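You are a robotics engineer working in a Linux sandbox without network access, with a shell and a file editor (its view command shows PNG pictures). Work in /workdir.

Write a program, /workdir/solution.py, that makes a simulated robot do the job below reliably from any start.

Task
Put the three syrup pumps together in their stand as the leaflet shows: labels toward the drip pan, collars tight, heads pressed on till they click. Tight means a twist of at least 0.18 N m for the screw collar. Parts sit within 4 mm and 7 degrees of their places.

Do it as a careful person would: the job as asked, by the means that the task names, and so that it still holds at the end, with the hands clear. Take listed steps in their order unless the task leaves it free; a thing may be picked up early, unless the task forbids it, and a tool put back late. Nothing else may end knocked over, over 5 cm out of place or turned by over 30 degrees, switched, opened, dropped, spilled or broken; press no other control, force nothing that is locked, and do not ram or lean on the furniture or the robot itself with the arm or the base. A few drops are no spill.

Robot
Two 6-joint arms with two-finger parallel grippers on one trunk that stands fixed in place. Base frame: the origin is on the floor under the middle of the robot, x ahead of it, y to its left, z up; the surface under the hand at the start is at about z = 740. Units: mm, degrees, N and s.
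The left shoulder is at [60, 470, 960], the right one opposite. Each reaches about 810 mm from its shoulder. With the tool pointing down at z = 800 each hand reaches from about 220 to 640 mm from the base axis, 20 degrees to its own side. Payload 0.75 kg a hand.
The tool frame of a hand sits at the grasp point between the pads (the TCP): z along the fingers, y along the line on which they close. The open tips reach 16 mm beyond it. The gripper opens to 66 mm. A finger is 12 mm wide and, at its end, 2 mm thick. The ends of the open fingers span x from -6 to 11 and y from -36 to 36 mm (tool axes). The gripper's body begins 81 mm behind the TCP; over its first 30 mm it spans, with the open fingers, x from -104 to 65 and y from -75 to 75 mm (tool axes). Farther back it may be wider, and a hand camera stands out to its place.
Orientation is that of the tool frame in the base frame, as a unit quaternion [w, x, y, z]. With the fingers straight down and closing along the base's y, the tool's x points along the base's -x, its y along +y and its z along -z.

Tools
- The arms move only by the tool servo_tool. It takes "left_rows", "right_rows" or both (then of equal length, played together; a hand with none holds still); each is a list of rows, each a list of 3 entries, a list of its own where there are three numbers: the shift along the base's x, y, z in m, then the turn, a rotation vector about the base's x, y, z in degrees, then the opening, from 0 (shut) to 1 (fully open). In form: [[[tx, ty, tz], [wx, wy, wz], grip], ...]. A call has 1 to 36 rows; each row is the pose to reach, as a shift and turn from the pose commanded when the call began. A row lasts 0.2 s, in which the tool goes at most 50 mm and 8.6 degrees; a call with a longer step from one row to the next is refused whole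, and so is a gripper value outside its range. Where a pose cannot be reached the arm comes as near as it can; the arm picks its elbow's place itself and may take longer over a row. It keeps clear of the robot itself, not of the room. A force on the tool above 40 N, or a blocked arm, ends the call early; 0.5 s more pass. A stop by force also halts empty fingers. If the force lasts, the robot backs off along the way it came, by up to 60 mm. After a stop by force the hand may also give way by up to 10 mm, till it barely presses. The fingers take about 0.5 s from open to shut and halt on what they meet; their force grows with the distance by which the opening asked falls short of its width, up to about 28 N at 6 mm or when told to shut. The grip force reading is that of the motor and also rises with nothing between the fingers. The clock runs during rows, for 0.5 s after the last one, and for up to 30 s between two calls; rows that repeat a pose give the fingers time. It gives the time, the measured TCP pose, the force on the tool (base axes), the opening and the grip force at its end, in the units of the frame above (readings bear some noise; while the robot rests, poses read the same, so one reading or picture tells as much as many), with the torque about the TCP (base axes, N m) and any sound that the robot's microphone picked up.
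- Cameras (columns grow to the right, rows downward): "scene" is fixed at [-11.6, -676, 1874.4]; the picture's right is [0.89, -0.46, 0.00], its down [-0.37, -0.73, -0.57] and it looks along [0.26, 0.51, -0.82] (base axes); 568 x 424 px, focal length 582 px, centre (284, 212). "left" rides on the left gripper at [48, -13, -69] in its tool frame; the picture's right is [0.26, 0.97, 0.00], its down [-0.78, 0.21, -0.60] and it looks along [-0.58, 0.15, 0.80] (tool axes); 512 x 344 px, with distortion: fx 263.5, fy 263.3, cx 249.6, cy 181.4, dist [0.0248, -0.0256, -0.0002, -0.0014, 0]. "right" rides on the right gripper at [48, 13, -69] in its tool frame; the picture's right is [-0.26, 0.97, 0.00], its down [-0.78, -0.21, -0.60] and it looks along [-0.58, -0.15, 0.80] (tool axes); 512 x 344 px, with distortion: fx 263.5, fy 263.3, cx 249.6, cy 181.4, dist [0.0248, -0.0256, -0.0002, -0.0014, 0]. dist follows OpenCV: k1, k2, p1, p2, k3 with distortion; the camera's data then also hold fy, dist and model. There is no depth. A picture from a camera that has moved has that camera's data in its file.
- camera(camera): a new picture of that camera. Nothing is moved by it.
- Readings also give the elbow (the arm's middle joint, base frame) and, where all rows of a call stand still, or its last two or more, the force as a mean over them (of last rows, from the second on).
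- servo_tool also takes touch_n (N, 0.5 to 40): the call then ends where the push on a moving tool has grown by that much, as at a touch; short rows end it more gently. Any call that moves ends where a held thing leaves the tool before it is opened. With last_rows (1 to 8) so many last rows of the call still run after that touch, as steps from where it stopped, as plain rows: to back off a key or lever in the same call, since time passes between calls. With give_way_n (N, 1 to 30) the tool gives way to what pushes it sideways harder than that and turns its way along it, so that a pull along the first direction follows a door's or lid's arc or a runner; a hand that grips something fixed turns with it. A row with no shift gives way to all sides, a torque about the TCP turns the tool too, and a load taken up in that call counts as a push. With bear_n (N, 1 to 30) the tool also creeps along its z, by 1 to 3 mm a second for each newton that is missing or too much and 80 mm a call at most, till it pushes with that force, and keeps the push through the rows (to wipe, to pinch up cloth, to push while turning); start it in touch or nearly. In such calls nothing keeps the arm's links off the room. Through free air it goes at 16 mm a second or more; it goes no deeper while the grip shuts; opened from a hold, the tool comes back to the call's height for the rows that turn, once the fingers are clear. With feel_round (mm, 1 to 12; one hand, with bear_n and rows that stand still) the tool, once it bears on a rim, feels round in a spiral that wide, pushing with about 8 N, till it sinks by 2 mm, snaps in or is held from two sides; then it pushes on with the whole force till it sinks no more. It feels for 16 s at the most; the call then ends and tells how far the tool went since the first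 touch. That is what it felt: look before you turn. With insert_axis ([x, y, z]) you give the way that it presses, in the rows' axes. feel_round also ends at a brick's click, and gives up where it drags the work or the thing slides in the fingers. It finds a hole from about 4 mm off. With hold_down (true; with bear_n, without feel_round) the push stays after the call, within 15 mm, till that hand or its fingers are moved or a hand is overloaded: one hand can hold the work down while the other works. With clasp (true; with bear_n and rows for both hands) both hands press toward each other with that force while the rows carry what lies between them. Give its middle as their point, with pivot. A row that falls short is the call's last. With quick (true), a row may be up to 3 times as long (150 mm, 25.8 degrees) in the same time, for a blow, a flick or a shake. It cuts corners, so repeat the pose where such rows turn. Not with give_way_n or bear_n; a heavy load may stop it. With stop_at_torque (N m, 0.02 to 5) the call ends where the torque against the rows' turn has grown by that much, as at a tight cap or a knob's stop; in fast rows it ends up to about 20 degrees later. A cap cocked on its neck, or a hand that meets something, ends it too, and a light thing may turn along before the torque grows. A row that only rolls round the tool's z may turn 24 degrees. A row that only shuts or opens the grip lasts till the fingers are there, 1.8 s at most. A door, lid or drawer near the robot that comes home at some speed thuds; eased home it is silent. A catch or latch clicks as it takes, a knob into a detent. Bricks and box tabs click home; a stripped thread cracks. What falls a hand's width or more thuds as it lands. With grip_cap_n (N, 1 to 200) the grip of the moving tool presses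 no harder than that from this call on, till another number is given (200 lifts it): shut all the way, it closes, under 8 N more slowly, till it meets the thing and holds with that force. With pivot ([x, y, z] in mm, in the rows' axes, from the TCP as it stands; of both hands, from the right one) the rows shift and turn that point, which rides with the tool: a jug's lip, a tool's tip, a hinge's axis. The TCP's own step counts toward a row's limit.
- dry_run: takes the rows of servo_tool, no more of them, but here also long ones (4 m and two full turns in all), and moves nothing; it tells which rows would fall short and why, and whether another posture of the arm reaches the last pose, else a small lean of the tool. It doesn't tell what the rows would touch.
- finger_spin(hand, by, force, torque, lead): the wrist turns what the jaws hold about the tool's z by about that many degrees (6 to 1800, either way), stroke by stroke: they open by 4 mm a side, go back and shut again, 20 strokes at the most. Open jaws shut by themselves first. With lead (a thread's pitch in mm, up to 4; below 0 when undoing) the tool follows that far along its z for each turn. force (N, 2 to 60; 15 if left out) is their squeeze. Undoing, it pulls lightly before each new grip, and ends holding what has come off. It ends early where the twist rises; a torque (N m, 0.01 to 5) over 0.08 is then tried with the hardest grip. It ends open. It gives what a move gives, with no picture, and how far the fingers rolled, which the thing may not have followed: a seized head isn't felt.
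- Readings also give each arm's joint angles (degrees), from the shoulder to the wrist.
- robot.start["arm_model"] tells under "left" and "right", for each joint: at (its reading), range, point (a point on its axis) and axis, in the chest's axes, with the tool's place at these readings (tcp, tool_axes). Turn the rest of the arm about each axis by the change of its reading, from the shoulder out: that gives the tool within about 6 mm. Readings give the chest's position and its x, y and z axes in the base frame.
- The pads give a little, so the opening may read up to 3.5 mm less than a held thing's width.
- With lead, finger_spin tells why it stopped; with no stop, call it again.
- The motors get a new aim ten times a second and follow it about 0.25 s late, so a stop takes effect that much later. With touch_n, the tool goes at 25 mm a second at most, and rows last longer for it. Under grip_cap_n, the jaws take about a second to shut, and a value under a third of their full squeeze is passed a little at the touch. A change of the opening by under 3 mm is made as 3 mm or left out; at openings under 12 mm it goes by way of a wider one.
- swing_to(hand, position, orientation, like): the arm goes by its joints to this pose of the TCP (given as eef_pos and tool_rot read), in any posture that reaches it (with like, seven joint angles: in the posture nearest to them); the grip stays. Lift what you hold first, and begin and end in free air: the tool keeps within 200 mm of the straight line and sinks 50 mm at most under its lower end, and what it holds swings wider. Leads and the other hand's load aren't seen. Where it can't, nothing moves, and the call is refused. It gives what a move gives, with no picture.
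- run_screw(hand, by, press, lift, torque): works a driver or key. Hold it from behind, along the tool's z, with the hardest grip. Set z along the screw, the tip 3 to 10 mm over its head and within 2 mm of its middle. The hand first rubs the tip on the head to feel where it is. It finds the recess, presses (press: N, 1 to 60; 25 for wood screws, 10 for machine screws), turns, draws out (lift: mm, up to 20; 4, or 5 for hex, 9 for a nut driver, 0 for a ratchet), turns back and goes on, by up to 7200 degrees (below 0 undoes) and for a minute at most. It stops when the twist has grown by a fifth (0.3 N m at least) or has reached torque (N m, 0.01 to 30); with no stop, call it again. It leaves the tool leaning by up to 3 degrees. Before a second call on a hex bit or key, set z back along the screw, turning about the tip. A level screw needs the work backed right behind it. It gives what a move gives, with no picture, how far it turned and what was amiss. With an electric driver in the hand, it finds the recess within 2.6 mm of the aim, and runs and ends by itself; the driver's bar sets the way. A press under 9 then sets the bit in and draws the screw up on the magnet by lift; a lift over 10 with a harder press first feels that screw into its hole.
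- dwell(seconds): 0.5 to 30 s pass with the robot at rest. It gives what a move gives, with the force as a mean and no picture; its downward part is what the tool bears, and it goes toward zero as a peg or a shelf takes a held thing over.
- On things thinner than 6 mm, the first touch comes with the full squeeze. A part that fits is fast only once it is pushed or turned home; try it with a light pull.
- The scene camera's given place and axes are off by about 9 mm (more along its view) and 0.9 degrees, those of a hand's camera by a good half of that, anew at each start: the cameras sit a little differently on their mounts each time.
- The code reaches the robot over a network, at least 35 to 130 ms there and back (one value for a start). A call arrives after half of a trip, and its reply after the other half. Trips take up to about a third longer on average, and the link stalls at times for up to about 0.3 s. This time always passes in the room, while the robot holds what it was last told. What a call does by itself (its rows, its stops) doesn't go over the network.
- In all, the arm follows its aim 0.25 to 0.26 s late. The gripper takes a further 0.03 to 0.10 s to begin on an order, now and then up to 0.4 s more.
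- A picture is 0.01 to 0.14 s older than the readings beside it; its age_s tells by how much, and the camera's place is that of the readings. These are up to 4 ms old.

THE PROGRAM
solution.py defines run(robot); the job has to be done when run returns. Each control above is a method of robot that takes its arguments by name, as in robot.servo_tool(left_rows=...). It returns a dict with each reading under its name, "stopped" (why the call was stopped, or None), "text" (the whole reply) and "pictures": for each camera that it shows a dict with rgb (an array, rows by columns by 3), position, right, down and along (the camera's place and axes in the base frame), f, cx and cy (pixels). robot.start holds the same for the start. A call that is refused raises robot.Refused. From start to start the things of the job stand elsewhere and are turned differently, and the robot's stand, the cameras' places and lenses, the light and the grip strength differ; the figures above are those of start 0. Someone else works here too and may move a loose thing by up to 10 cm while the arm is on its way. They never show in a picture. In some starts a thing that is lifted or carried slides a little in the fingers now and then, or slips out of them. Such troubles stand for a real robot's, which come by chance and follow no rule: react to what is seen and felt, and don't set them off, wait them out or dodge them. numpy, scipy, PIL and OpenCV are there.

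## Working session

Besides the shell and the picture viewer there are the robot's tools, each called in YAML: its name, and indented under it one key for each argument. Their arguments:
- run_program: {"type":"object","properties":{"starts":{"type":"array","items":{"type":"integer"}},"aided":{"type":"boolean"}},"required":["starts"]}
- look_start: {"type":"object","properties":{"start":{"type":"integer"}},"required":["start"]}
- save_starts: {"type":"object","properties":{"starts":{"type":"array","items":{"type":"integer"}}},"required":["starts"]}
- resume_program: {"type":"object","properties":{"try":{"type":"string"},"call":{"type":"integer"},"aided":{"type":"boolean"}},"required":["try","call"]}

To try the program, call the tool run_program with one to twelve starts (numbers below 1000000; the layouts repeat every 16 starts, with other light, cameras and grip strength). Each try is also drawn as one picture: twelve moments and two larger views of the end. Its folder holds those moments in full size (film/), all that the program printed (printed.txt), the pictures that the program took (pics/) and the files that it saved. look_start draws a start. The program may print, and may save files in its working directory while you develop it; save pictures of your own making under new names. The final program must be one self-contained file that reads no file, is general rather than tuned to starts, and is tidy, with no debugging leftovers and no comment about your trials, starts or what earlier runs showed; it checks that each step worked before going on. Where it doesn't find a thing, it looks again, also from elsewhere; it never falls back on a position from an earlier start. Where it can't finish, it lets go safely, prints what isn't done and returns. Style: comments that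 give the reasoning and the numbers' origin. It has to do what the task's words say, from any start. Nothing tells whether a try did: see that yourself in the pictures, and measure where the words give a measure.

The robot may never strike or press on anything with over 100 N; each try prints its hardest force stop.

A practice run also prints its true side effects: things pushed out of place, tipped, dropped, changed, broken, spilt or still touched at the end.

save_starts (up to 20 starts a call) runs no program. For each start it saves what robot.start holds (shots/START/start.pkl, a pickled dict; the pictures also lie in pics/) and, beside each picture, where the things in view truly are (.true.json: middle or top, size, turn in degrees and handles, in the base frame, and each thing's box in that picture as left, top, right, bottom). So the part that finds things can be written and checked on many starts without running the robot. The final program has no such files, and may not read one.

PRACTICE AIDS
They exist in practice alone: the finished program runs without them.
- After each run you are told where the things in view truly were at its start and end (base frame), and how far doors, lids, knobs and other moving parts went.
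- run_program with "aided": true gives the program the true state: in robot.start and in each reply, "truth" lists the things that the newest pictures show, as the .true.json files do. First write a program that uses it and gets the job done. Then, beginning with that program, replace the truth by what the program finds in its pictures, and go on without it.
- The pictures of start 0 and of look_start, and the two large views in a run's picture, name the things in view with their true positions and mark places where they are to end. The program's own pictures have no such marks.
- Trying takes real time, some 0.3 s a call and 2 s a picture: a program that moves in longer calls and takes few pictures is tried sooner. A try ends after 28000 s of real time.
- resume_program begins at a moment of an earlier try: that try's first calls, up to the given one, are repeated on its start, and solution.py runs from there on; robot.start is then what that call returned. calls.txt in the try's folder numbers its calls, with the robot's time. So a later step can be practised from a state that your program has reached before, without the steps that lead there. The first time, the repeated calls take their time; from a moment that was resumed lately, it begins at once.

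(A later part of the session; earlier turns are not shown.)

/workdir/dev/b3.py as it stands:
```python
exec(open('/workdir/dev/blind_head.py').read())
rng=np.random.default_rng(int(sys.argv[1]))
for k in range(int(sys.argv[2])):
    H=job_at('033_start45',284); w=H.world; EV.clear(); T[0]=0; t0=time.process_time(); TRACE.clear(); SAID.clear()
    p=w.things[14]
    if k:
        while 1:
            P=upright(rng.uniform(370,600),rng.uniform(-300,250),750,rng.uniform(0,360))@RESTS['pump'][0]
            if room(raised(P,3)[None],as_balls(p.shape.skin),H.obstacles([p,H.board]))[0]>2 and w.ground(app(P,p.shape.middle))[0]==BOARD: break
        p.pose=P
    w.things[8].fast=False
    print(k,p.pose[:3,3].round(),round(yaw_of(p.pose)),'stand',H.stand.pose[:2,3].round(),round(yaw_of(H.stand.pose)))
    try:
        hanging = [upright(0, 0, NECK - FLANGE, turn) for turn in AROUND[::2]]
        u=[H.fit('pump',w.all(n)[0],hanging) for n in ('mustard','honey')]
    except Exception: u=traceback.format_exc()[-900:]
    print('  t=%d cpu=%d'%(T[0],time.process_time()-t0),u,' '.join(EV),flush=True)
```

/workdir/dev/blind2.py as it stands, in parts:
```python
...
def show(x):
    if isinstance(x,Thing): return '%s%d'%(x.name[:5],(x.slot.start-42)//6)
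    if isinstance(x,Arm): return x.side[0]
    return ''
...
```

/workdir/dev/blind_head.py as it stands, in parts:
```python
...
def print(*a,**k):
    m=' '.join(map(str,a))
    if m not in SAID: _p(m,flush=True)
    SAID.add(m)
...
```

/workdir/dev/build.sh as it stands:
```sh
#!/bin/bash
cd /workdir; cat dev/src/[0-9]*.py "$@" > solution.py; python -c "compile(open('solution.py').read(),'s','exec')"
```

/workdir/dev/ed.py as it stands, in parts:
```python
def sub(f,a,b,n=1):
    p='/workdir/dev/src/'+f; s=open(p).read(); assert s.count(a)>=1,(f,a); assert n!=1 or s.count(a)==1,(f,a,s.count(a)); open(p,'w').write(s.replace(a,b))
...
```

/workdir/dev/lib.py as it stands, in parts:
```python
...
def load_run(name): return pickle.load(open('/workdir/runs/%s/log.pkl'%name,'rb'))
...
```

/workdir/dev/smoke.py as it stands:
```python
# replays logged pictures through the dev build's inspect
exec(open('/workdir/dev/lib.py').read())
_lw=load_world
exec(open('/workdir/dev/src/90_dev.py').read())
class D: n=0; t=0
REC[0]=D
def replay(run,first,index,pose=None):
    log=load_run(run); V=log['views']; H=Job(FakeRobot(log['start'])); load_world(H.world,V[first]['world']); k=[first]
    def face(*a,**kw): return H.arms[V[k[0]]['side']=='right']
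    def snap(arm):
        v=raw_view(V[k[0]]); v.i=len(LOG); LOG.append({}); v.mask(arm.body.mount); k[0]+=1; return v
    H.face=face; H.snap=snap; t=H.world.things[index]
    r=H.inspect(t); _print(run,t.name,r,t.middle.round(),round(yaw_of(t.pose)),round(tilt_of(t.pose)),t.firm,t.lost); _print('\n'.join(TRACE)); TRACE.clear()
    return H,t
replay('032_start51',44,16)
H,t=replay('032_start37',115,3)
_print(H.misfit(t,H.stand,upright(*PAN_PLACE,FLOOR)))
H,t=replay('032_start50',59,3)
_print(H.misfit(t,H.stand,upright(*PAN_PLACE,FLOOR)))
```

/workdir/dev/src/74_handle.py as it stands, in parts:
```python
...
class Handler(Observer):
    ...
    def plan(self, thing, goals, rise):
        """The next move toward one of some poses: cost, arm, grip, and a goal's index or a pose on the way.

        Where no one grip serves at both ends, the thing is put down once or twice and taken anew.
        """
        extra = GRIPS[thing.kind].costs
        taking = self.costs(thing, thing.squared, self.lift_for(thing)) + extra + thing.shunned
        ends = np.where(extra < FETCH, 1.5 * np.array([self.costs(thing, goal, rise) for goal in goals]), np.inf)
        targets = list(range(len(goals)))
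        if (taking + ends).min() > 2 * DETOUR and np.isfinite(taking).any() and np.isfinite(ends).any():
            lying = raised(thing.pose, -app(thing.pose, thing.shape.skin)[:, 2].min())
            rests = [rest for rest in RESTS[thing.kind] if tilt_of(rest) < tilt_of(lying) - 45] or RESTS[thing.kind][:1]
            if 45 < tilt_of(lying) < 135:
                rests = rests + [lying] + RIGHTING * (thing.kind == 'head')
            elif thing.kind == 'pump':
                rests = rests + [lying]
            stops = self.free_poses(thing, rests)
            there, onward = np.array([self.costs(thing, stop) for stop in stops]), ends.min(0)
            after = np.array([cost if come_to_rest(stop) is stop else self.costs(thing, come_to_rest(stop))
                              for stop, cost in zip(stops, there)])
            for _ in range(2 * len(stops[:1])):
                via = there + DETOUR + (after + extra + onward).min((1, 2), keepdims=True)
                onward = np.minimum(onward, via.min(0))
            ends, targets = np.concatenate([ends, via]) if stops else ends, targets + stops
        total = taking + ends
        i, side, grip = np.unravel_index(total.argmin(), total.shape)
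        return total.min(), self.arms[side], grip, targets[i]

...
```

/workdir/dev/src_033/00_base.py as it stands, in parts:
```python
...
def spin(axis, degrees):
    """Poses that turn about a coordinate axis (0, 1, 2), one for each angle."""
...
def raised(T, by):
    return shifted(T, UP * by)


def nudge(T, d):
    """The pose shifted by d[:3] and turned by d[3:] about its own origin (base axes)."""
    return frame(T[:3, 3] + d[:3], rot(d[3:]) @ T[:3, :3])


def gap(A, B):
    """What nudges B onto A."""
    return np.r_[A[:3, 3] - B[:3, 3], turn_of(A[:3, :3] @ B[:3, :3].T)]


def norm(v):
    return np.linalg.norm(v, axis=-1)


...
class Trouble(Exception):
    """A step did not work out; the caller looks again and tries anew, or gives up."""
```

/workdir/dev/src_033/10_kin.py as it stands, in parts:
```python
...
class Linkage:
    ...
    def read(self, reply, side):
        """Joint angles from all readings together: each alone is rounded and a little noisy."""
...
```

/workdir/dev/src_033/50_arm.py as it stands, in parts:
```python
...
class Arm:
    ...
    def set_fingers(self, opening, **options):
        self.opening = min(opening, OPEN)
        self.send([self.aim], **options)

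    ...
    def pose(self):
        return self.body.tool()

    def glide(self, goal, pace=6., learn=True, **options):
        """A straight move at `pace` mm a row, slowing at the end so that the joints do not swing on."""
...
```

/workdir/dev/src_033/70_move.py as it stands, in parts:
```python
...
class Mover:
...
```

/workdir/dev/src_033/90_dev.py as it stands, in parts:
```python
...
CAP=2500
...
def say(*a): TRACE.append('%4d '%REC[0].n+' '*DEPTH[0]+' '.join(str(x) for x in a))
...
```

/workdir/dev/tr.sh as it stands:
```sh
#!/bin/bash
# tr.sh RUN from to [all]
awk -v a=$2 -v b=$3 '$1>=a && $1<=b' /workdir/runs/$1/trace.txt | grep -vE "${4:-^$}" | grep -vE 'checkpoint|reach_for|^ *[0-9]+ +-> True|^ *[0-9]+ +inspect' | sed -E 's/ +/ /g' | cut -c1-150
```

```bash
cd /workdir/dev; ls -d src*; grep -n "lying" src_0*/74_handle.py | cut -c1-220; grep -l "put_down" ../runs/03[0-3]*/trace.txt | head -50 | while read f; do grep -B12 "put_down" $f | grep -E "take.*pump" | sed "s|^|$(dirname $f | xargs basename) |"; done; ls e*.py; grep -n "== 'pump' and tilt" *.py | cut -c1-200
```

```text
src
src_029
src_030
src_031
src_033
src_old
src_029/74_handle.py:77:            lying = raised(thing.pose, -app(thing.pose, thing.shape.skin)[:, 2].min())
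src_029/74_handle.py:78:            rests = RESTS[thing.kind][:2 if thing.kind == 'collar' and tilt_of(lying) > 135 else 1]
src_029/74_handle.py:79:            stops = self.free_poses(thing, rests + [lying] * int(45 < tilt_of(lying) < 135 or thing.kind == 'pump'))
src_030/74_handle.py:77:            lying = raised(thing.pose, -app(thing.pose, thing.shape.skin)[:, 2].min())
src_030/74_handle.py:78:            rests = [rest for rest in RESTS[thing.kind] if tilt_of(rest) < tilt_of(lying) - 45] or RESTS[thing.kind][:1]
src_030/74_handle.py:79:            if 45 < tilt_of(lying) < 135:
src_030/74_handle.py:80:                rests = rests + [lying] + RIGHTING * (thing.kind == 'head')
src_030/74_handle.py:81:            stops = self.free_poses(thing, rests + [lying] * (thing.kind == 'pump' and tilt_of(lying) < 45))
src_031/74_handle.py:79:            lying = raised(thing.pose, -app(thing.pose, thing.shape.skin)[:, 2].min())
src_031/74_handle.py:80:            rests = [rest for rest in RESTS[thing.kind] if tilt_of(rest) < tilt_of(lying) - 45] or RESTS[thing.kind][:1]
src_031/74_handle.py:81:            if 45 < tilt_of(lying) < 135:
src_031/74_handle.py:82:                rests = rests + [lying] + RIGHTING * (thing.kind == 'head')
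src_031/74_handle.py:83:            stops = self.free_poses(thing, rests + [lying] * (thing.kind == 'pump' and tilt_of(lying) < 45))
src_033/74_handle.py:79:            lying = raised(thing.pose, -app(thing.pose, thing.shape.skin)[:, 2].min())
src_033/74_handle.py:80:            rests = [rest for rest in RESTS[thing.kind] if tilt_of(rest) < tilt_of(lying) - 45] or RESTS[thing.kind][:1]
src_033/74_handle.py:81:            if 45 < tilt_of(lying) < 135:
src_033/74_handle.py:82:                rests = rests + [lying] + RIGHTING * (thing.kind == 'head')
src_033/74_handle.py:83:            stops = self.free_poses(thing, rests + [lying] * (thing.kind == 'pump' and tilt_of(lying) < 45))
e1.py
e2.py
e3.py
ed.py
eng.py
e1.py:3:            stops = self.free_poses(thing, rests + [lying] * (thing.kind == 'pump' and tilt_of(lying) < 45))
```

```bash
cd /workdir/dev; python -c "
import numpy as np
print(np.__version__)
for b in (np.True_,np.False_):
    try: print([np.eye(2)]*b)
    except Exception as e: print(e)
"; grep -h "plan pump" ../runs/03[0-3]*/trace.txt | awk '{print $5}' | tr -d '[' | sort -n | awk '{a[NR]=$1} END{print NR, a[int(NR/2)], a[int(NR*.9)], a[NR-5],a[NR-4],a[NR-3],a[NR-2],a[NR-1],a[NR]}'; grep "plan pump" ../runs/03[0-3]*/trace.txt | awk '{x=$6; gsub(/\[/,"",x); if (x+0>7.5) print}' | cut -c1-120; grep "plan pump" ../runs/0*_start{13,29,45}/trace.txt | cut -c1-120 | tail -20
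```

```text
2.3.5
can't multiply sequence by non-int of type 'numpy.bool'
can't multiply sequence by non-int of type 'numpy.bool'
99 2.40 5.28 5.40 5.49 5.75 5.79 6.08 7.25
../runs/029_start29/trace.txt: 220  plan pump14 -> [4.62 right 507 10]
../runs/029_start29/trace.txt: 250  plan pump11 -> [5.19 right 484 10]
../runs/029_start29/trace.txt: 281  plan pump8 -> [8.38 right 413 11]
../runs/032_start45/trace.txt: 219  plan pump14 -> [4.59 right 484 10]
../runs/033_start45/trace.txt: 219  plan pump14 -> [4.59 right 484 10]
../runs/033_start45/trace.txt: 259  plan pump11 -> [4.28 right 483 10]grep: ../runs/0*_start13/trace.txt: No such file or directory
```

```bash
cd /workdir/dev; python - <<'EOF'
from ed import *
sub('74_handle.py',"""            elif thing.kind == 'pump':
                rests = rests + [lying]
""","")
EOF
timeout 500 python b3.py 0 4 > /tmp/a.txt 2>&1 & timeout 500 python smoke.py > /tmp/b.txt 2>&1; wait; cat /tmp/a.txt /tmp/b.txt | cut -c1-200
```

```text
0 [462.  28. 753.] 133 stand [409. 152.] 178
  t=162 cpu=9 [True, True] r:pump14 t52 (down) l:pump14 t37 r:pump8 t50
1 [512. -89. 753.] -1 stand [409. 152.] 178
trying again: the pump seems out of reach
  t=210 cpu=33 [True, True] r:pump8 t36 r:colla15 t0 (down) r:pump14 t32
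2 [536. -11. 753.] 112 stand [409. 152.] 178
trying again: the pump seems out of reach
trying again: the pump is out of reach
  t=380 cpu=55 [True, False] r:pump8 t36 SEEK pump14 SEEK pump14 SEEK pump14 SEEK pump14
3 [452.  14. 753.] 116 stand [409. 152.] 178
  t=163 cpu=9 [True, True] r:pump14 t37 (down) r:pump14 t39 r:pump8 t50
032_start51 head True [ 303. -380.  766.] -170 26 False False
   0 inspect head16
   0    see 0 r coll9:1.06 coll12:0.85
   0    see 1 r coll9:1.10
   0  measure head16 [0.56 0.5  0.57 0.38 0.43 0.  ] False [0. 0. 0. 0. 0. 0.] 
   0    see 2 r coll9:0.97
   0  measure head16 [0.58 0.55 0.62 0.36 0.54 0.  ] False [0. 0. 0. 0. 0. 0.] 
   0  recognise head16 [<__main__.View object at 0x7fd2de015550> <__main__.View object at 0x7fd2de2a6990> <__main__.View object at 0x7fd2de2a6ad0>]
   0   find head 0.93<306 -392 745 y-170 t26> 0.93<306 -392 745 y-170 t26> 0.63<307 -401 763 y91 t153> 0.59<293 -402 753 y-143 t77> 0.54<306 -401 765 y-98 t158>
   0   -> True
   0  -> True
032_start37 pan True [425.  18. 770.] 89 1 True False
   0 inspect pan3
   0    see 3 l stan0:0.90 hone5:1.02 must6:1.00 mola7:1.17
   0    see 4 l stan0:1.01 must6:1.15
   0  measure pan3 [1. 0.] True [ 0.6 -7.7  2.7 -0.5  0.3 -0.2] firm
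   0  -> True
[7.67 2.7  0.57 0.22]
032_start50 pan True [436.  33. 771.] 90 3 False False
   0 inspect pan3
   0    see 5 l stan0:0.82 hone5:1.03 must6:1.03 mola7:1.16
   0    see 6 l stan0:0.99 must6:1.10 mola7:0.53? head13:1.03
   0  measure pan3 [0.75 0.83 0.84 0.  ] True [ 0.7 -5.   2.6 -2.3  1.2  0. ] 
   0  -> True
[5.03 2.59 2.56 0.04]
```

```bash
cd /workdir/dev; ls ../runs | tr '\n' ' ' | cut -c1-3000; echo; for r in 032_start41 032_start44 032_start45; do echo == $r; grep -E ">>|HOOK|!!" ../runs/$r/trace.txt | grep -v twist | cut -c1-130 | head -24; done; python - <<'EOF'
import pickle
for r in ('033_start64','033_start53','033_start59','033_start52','033_start54'):
    print(r,pickle.load(open('/workdir/runs/%s/log.pkl'%r,'rb'))['start']['left_eef_pos'])
EOF
```

```text
002_start1 003_start0 004_start0 005_start0 006_start1 006_start6 006_start8 007_start6 008_start12 008_start6 009_start0 009_start1 009_start6 010_start7 011_start6 012_start6 013_start6 014_start6 015_start6 016_start7 017_start7 018_start7 019_start7 020_start7 021_start7 022_start7 023_start7 024_start0 024_start1 024_start2 024_start3 024_start4 024_start5 024_start6 024_start7 025_start10 025_start11 025_start13 025_start14 025_start15 025_start8 025_start9 026_start0 026_start6 026_start7 027_start6 028_start0 028_start1 028_start6 028_start7 029_start16 029_start17 029_start18 029_start19 029_start20 029_start21 029_start23 029_start24 029_start26 029_start27 029_start29 029_start30 030_start22 030_start25 030_start31 030_start32 030_start33 030_start34 030_start35 030_start36 030_start40 030_start42 030_start43 030_start46 032_start37 032_start38 032_start39 032_start41 032_start44 032_start45 032_start47 032_start48 032_start49 032_start50 032_start51 032_start62 033_start45 033_start52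 033_start53 033_start54 033_start57 033_start59 033_start63 033_start64 033_start65 033_start66 033_start67 033_start78 

== 032_start41
 139 >>            ~^^^^^^^^^^
 139 >> FAILED honey bottle
 151   HOOK drop mustard6
 154     !! ['heard: thud'] None
 154  >> trying again: hook: the held thing left the tool
 240  >> trying again: the mustard is nowhere to be seen
 323  >> trying again: the mustard is nowhere to be seen
 406  >> trying again: the mustard is nowhere to be seen
 489  >> trying again: the mustard is nowhere to be seen
 572  >> trying again: the mustard is nowhere to be seen
 655  >> trying again: the mustard is nowhere to be seen
 738  >> trying again: the mustard is nowhere to be seen
 821  >> trying again: the mustard is nowhere to be seen
 904  >> trying again: the mustard is nowhere to be seen
 987  >> trying again: the mustard is nowhere to be seen
1019 >> time cap
== 032_start44
 105 >>            ~^^^^^^^^^^
 105 >> FAILED molasses bottle
 189  >> trying again: the mustard does not go in
 239 >>            ~^^^^^^^^^^
 239 >> FAILED mustard bottle
 266 >>            ~^^^^^^^^^^
 266 >> FAILED honey bottle
 293 >>            ~^^^^^^^^^^
 293 >> FAILED pan
 319 >>            ~^^^^^^^^^^
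 319 >> FAILED grate
 349 >>            ~^^^^^^^^^^
 349 >> FAILED honey pump
 379 >>            ~^^^^^^^^^^
 379 >> FAILED mustard pump
 407 >>            ~^^^^^^^^^^
 407 >> FAILED molasses pump
 434 >>            ~^^^^^^^^^^
 434 >> FAILED honey collar
 458 >>            ~^^^^^^^^^^
 458 >> FAILED mustard collar
 491 >>            ~^^^^^^^^^^
 491 >> FAILED molasses collar
 541     !! ['heard: snap'] None
== 032_start45
 105 >>            ~^^^^^^^^^^
 105 >> FAILED honey bottle
 137 >>            ~^^^^^^^^^^
 137 >> FAILED mustard bottle
 165 >>            ~^^^^^^^^^^
 165 >> FAILED molasses bottle
 193 >>            ~^^^^^^^^^^
 193 >> FAILED pan
 218 >>            ~^^^^^^^^^^
 218 >> FAILED grate
 234   HOOK drop pump14
 236     !! ['heard: thud'] None
 237  >> trying again: hook: the held thing left the tool
 244 >>            ~^^^^^^^^^^
 244 >> FAILED molasses pump
 261 >> ring
 261 >> FAILED mustard pump
 263 >> ring
 263 >> FAILED honey pump
 305 >>            ~^^^^^^^^^^
 305 >> FAILED molasses collar
 333 >>            ~^^^^^^^^^^
 333 >> FAILED mustard collar
 402 >>            ~^^^^^^^^^^
033_start64 [328.3, 131.9, 1054.5]
033_start53 [339.7, 96.8, 1043.7]
033_start59 [340.1, 94.4, 983.6]
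033_start52 [317.7, 156.1, 1050.4]
033_start54 [338.0, 102.8, 1042.1]
```

```bash
cd /workdir/dev; for f in ../runs/0{29,30,32,33}_*/trace.txt; do if grep -E ">>.*(left the tool|slipped)" $f | grep -qv hook; then echo == $f; grep -B4 -A7 -E ">>.*(left the tool|slipped)" <(grep -v " see " $f) | cut -c1-170 | head -26; fi; done
```

```text
== ../runs/029_start18/trace.txt
 122  take left mustard6 432
 122   reach_for left mustard6 <0 -2 89 y0 t180> 42.00
 128    settle <349 306 839 y34 t179> -> True
 131    !! [] stopped in row 6 (left hand): the held thing left the tool; the commanded pose is now the measured one
 131  >> trying again: stopped in row 6 (left hand): the held thing left the tool; the commanded pose is now the measured one
 131  withdraw
 134  inspect stand0
 139   measure stand0 [0.95] True [-0.3 -0.  -0.1 -0.   0.  -0.2] firm
 139   -> True
 139  seek mustard6
 151   discover [mustard6] [6] [[142.2  103.37] [554.13 515.3 ]] [740.00 750.00]
 151    find mustard 1.01<348 309 749 y87 t0> 1.00<348 309 750 y177 t0> 0.66<347 340 774 y-2 t88> 0.64<344 278 770 y177 t86> 0.63<346 347 775 y-2 t87>
== ../runs/029_start23/trace.txt
 173  take left molasses7 360
 173   reach_for left molasses7 <-2 -2 89 y0 t180> 42.00
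 180    settle <366 362 839 y-148 t179> -> True
 183    !! [] stopped in row 5 (left hand): the held thing left the tool; the commanded pose is now the measured one
 183  >> trying again: stopped in row 5 (left hand): the held thing left the tool; the commanded pose is now the measured one
 183  withdraw
 186  inspect stand0
 190   measure stand0 [0.93 0.94] True [-0.2 -0.1 -0.1 -0.1  0.1 -0.1] firm
 190   -> True
 190  seek molasses7
 204   discover [molasses7] [6] [[157.5  158.17] [569.43 570.1 ]] [740.00 750.00]
 204    find molasses 1.05<362 365 748 y10 t0> 0.63<355 407 769 y14 t85> 0.60<205 452 764 y169 t91> 0.48<217 314 766 y-14 t88> 0.47<248 457 745 y-179 t10>
== ../runs/032_start37/trace.txt
 297  take left molasses7 360
 297   reach_for left molasses7 <-2 -2 89 y0 t180> 42.00
 305    -> True
 307    !! [] stopped in row 7 (left hand): the held thing left the tool; the commanded pose is now the measured one
 307  >> trying again: stopped in row 7 (left hand): the held thing left the tool; the commanded pose is now the measured one
 307  withdraw
 310  seek molasses7
 323   discover [molasses7] [6] [[167.46 174.07] [579.39 586.  ]] [740.00 750.00]
 323    find molasses 1.04<372 379 748 y116 t0> 0.68<362 381 741 y33 t4> 0.57<257 309 755 y0 t87> 0.55<260 266 771 y173 t96> 0.50<259 339 770 y9 t88>
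 323  find_label molasses7
 323  plan molasses7 -> [0.05 left 360 0]
 323  take left molasses7 360
 323   reach_for left molasses7 <-2 -2 89 y0 t180> 42.00
 330    -> True
 333  insert left stand0 <78 30 8 y0 t0>
 334     !! [] stopped in row 5 (left hand): the held thing left the tool; the commanded pose is now the measured one
 334  >> trying again: stopped in row 5 (left hand): the held thing left the tool; the commanded pose is now the measured one
 334  withdraw
 337  seek molasses7
 350   discover [molasses7] [6] [[175.08 138.74] [587.01 550.68]] [740.00 750.00]
 350    find molasses 1.05<367 378 747 y115 t0> 0.57<215 176 727 y0 t1> 0.55<249 336 767 y170 t87> 0.54<348 371 740 y33 t9> 0.52<350 374 736 y15 t5>
 350  find_label molasses7
 352  plan molasses7 -> [0.05 left 360 0]
 352  take left molasses7 360
== ../runs/033_start67/trace.txt
 121   reach_for left mustard6 <1 0 89 y14 t169> 42.00
 130    -> True
 133  insert left stand0 <0 30 8 y0 t0>
 134     !! [] stopped in row 19 (left hand): the held thing left the tool; the commanded pose is now the measured one
 134  >> trying again: stopped in row 19 (left hand): the held thing left the tool; the commanded pose is now the measured one
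 134  withdraw
 137  inspect stand0
 141   measure stand0 [0.98 0.93] True [-0.1  0.1 -0.1 -0.1 -0.  -0. ] firm
 141   -> True
 141  seek mustard6
 154   discover [mustard6] [6] [[ 149.03 -104.84] [560.96 307.09]] [740.00 750.00]
 154    find mustard 1.01<339 129 750 y85 t0> 0.61<298 131 777 y85 t86> 0.51<337 94 772 y176 t92>
```

```bash
cd /workdir/dev; ./tr.sh 032_start41 139 200 'see' | cut -c1-200 | head -30; ls ../runs/032_start41; python - <<'EOF'
exec(open('/workdir/dev/lib.py').read())
log=load_run('032_start41'); last=None
for i,v in enumerate(log['views']):
    for t in v['truth']:
        if 'mustard' in t['name'] and t['centre']!=last: last=t['centre']; print(i,v['n'],{k:t[k] for k in t if k in('centre','tilt','yaw','foot_top_z')})
EOF
```

```text
 139 >> ~^^^^^^^^^^
 139 >> FAILED honey bottle
 141 STEP mustard bottle t=400
 141 fit mustard stand0 [<0 30 8 y0 t0>]
 141 find_label mustard6
 141 plan mustard6 -> [0.81 left 432 0]
 141 take left mustard6 432
 151 insert left stand0 <0 30 8 y0 t0>
 151 HOOK drop mustard6
 154 !! ['heard: thud'] None
 154 >> trying again: hook: the held thing left the tool
 154 withdraw
 161 measure stand0 [0.97 1.03] True [ 0.3 -0.1 -0.2 -0. -0.1 -0.1] firm
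 175 discover [mustard6] [6] [[151.22 -66.32] [563.15 345.62]] [740.00 750.00]
 175 find mustard
 190 discover [mustard6] [6] [[ 91.22 -126.32] [623.15 405.62]] [740.00 750.00 760.00 773.00]
 190 find mustard
calls.txt
film
film.png
log.pkl
pics
printed.txt
solution.py
trace.txt
0 3 {'centre': [358.0, 212.0, 795.0], 'yaw': -24.0, 'tilt': 0, 'foot_top_z': [750.0, 840.0]}
45 151 {'centre': [355.0, 215.0, 821.0], 'yaw': -24.0, 'tilt': 0, 'foot_top_z': [776.0, 867.0]}
46 159 {'centre': [96.0, 363.0, 25.0], 'yaw': -88.0, 'tilt': 90, 'foot_top_z': [0.0, 50.0]}
```

```bash
cd /workdir/dev; cat > hook.py <<'EOF'

DROPS={(320.2, 269.7, 1084.8):['pump','head'],(328.3, 131.9, 1054.5):['honey','collar'],(339.7, 96.8, 1043.7):['grate','head'],
       (340.1, 94.4, 983.6):['pan','pump'],(317.7, 156.1, 1050.4):['molasses','collar']}
_go=Mover.go
def go(s,arm,goal,floor):
    global CAP
    key=[k for k in DROPS if norm(np.subtract(k,s.robot.start['left_eef_pos']))<1.]
    if key: CAP=2700
    if key and arm.held and arm.held.name in DROPS[key[0]] and norm(gap(goal,arm.pose())[:2])>90:
        DROPS[key[0]].remove(arm.held.name); say('HOOK drop',show(arm.held))
        if arm.held.name=='honey':
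            arm.glide(raised(arm.pose(),-5)@spin(1,-38))
        else:
            _go(s,arm,nudge(arm.pose(),gap(goal,arm.pose())*[.35,.35,.6,.35,.35,.35]),floor)
        arm.set_fingers(arm.width+12); arm.set_fingers(0)
        raise Trouble('hook: the held thing left the tool')
    _go(s,arm,goal,floor)
Mover.go=go
EOF
./build.sh dev/hook.py; rm -rf src_034; cp -r src src_034; timeout 280 python blind2.py 0 5 > /tmp/a.txt 2>&1 & timeout 280 python blind2.py 13 2 > /tmp/b.txt 2>&1; wait; cat /tmp/a.txt /tmp/b.txt | cut -c1-420
```

```text
0 t=865 cpu=33 [] l:stand0 t0 l:honey5 t0 l:musta6 t0 l:molas7 t0 l:pan3 t0 l:grate4 t1 r:pump14 t20 r:pump11 t20 r:pump8 t28 r:colla9 t9 r:colla15 t19 r:colla12 t28 l:head10 t9 r:head13 t27 r:head16 t27
5 t=892 cpu=34 [] l:stand0 t20 l:stand0 t0 l:honey5 t20 l:musta6 t0 l:molas7 t0 l:pan3 t10 l:grate4 t9 r:pump14 t28 r:pump11 t20 r:pump8 t10 r:colla9 t27 r:colla12 t9 r:colla15 t0 r:head10 t27 r:head13 t10 r:head16 t0
13 t=929 cpu=48 [] l:stand0 t0 l:head13 t36 (down) l:honey5 t9 l:musta6 t0 l:molas7 t0 l:pan3 t0 l:grate4 t0 r:pump14 t27 r:pump11 t35 r:pump8 t44 l:colla9 t20 r:colla12 t28 r:colla15 t44 l:head10 t9 l:head13 t20 r:head16 t0 (down) l:head16 t9
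trying again: the head seems out of reach
2 t=1017 cpu=41 [] l:stand0 t0 l:honey5 t19 l:musta6 t0 l:molas7 t0 l:pan3 t9 l:grate4 t10 r:pump14 t36 r:pump11 t20 r:pump8 t10 r:colla12 t28 r:colla9 t19 r:colla15 t0 l:head13 t27 r:head16 t10 r:rack2 t19 r:head10 t37 (down) r:head10 t0
```

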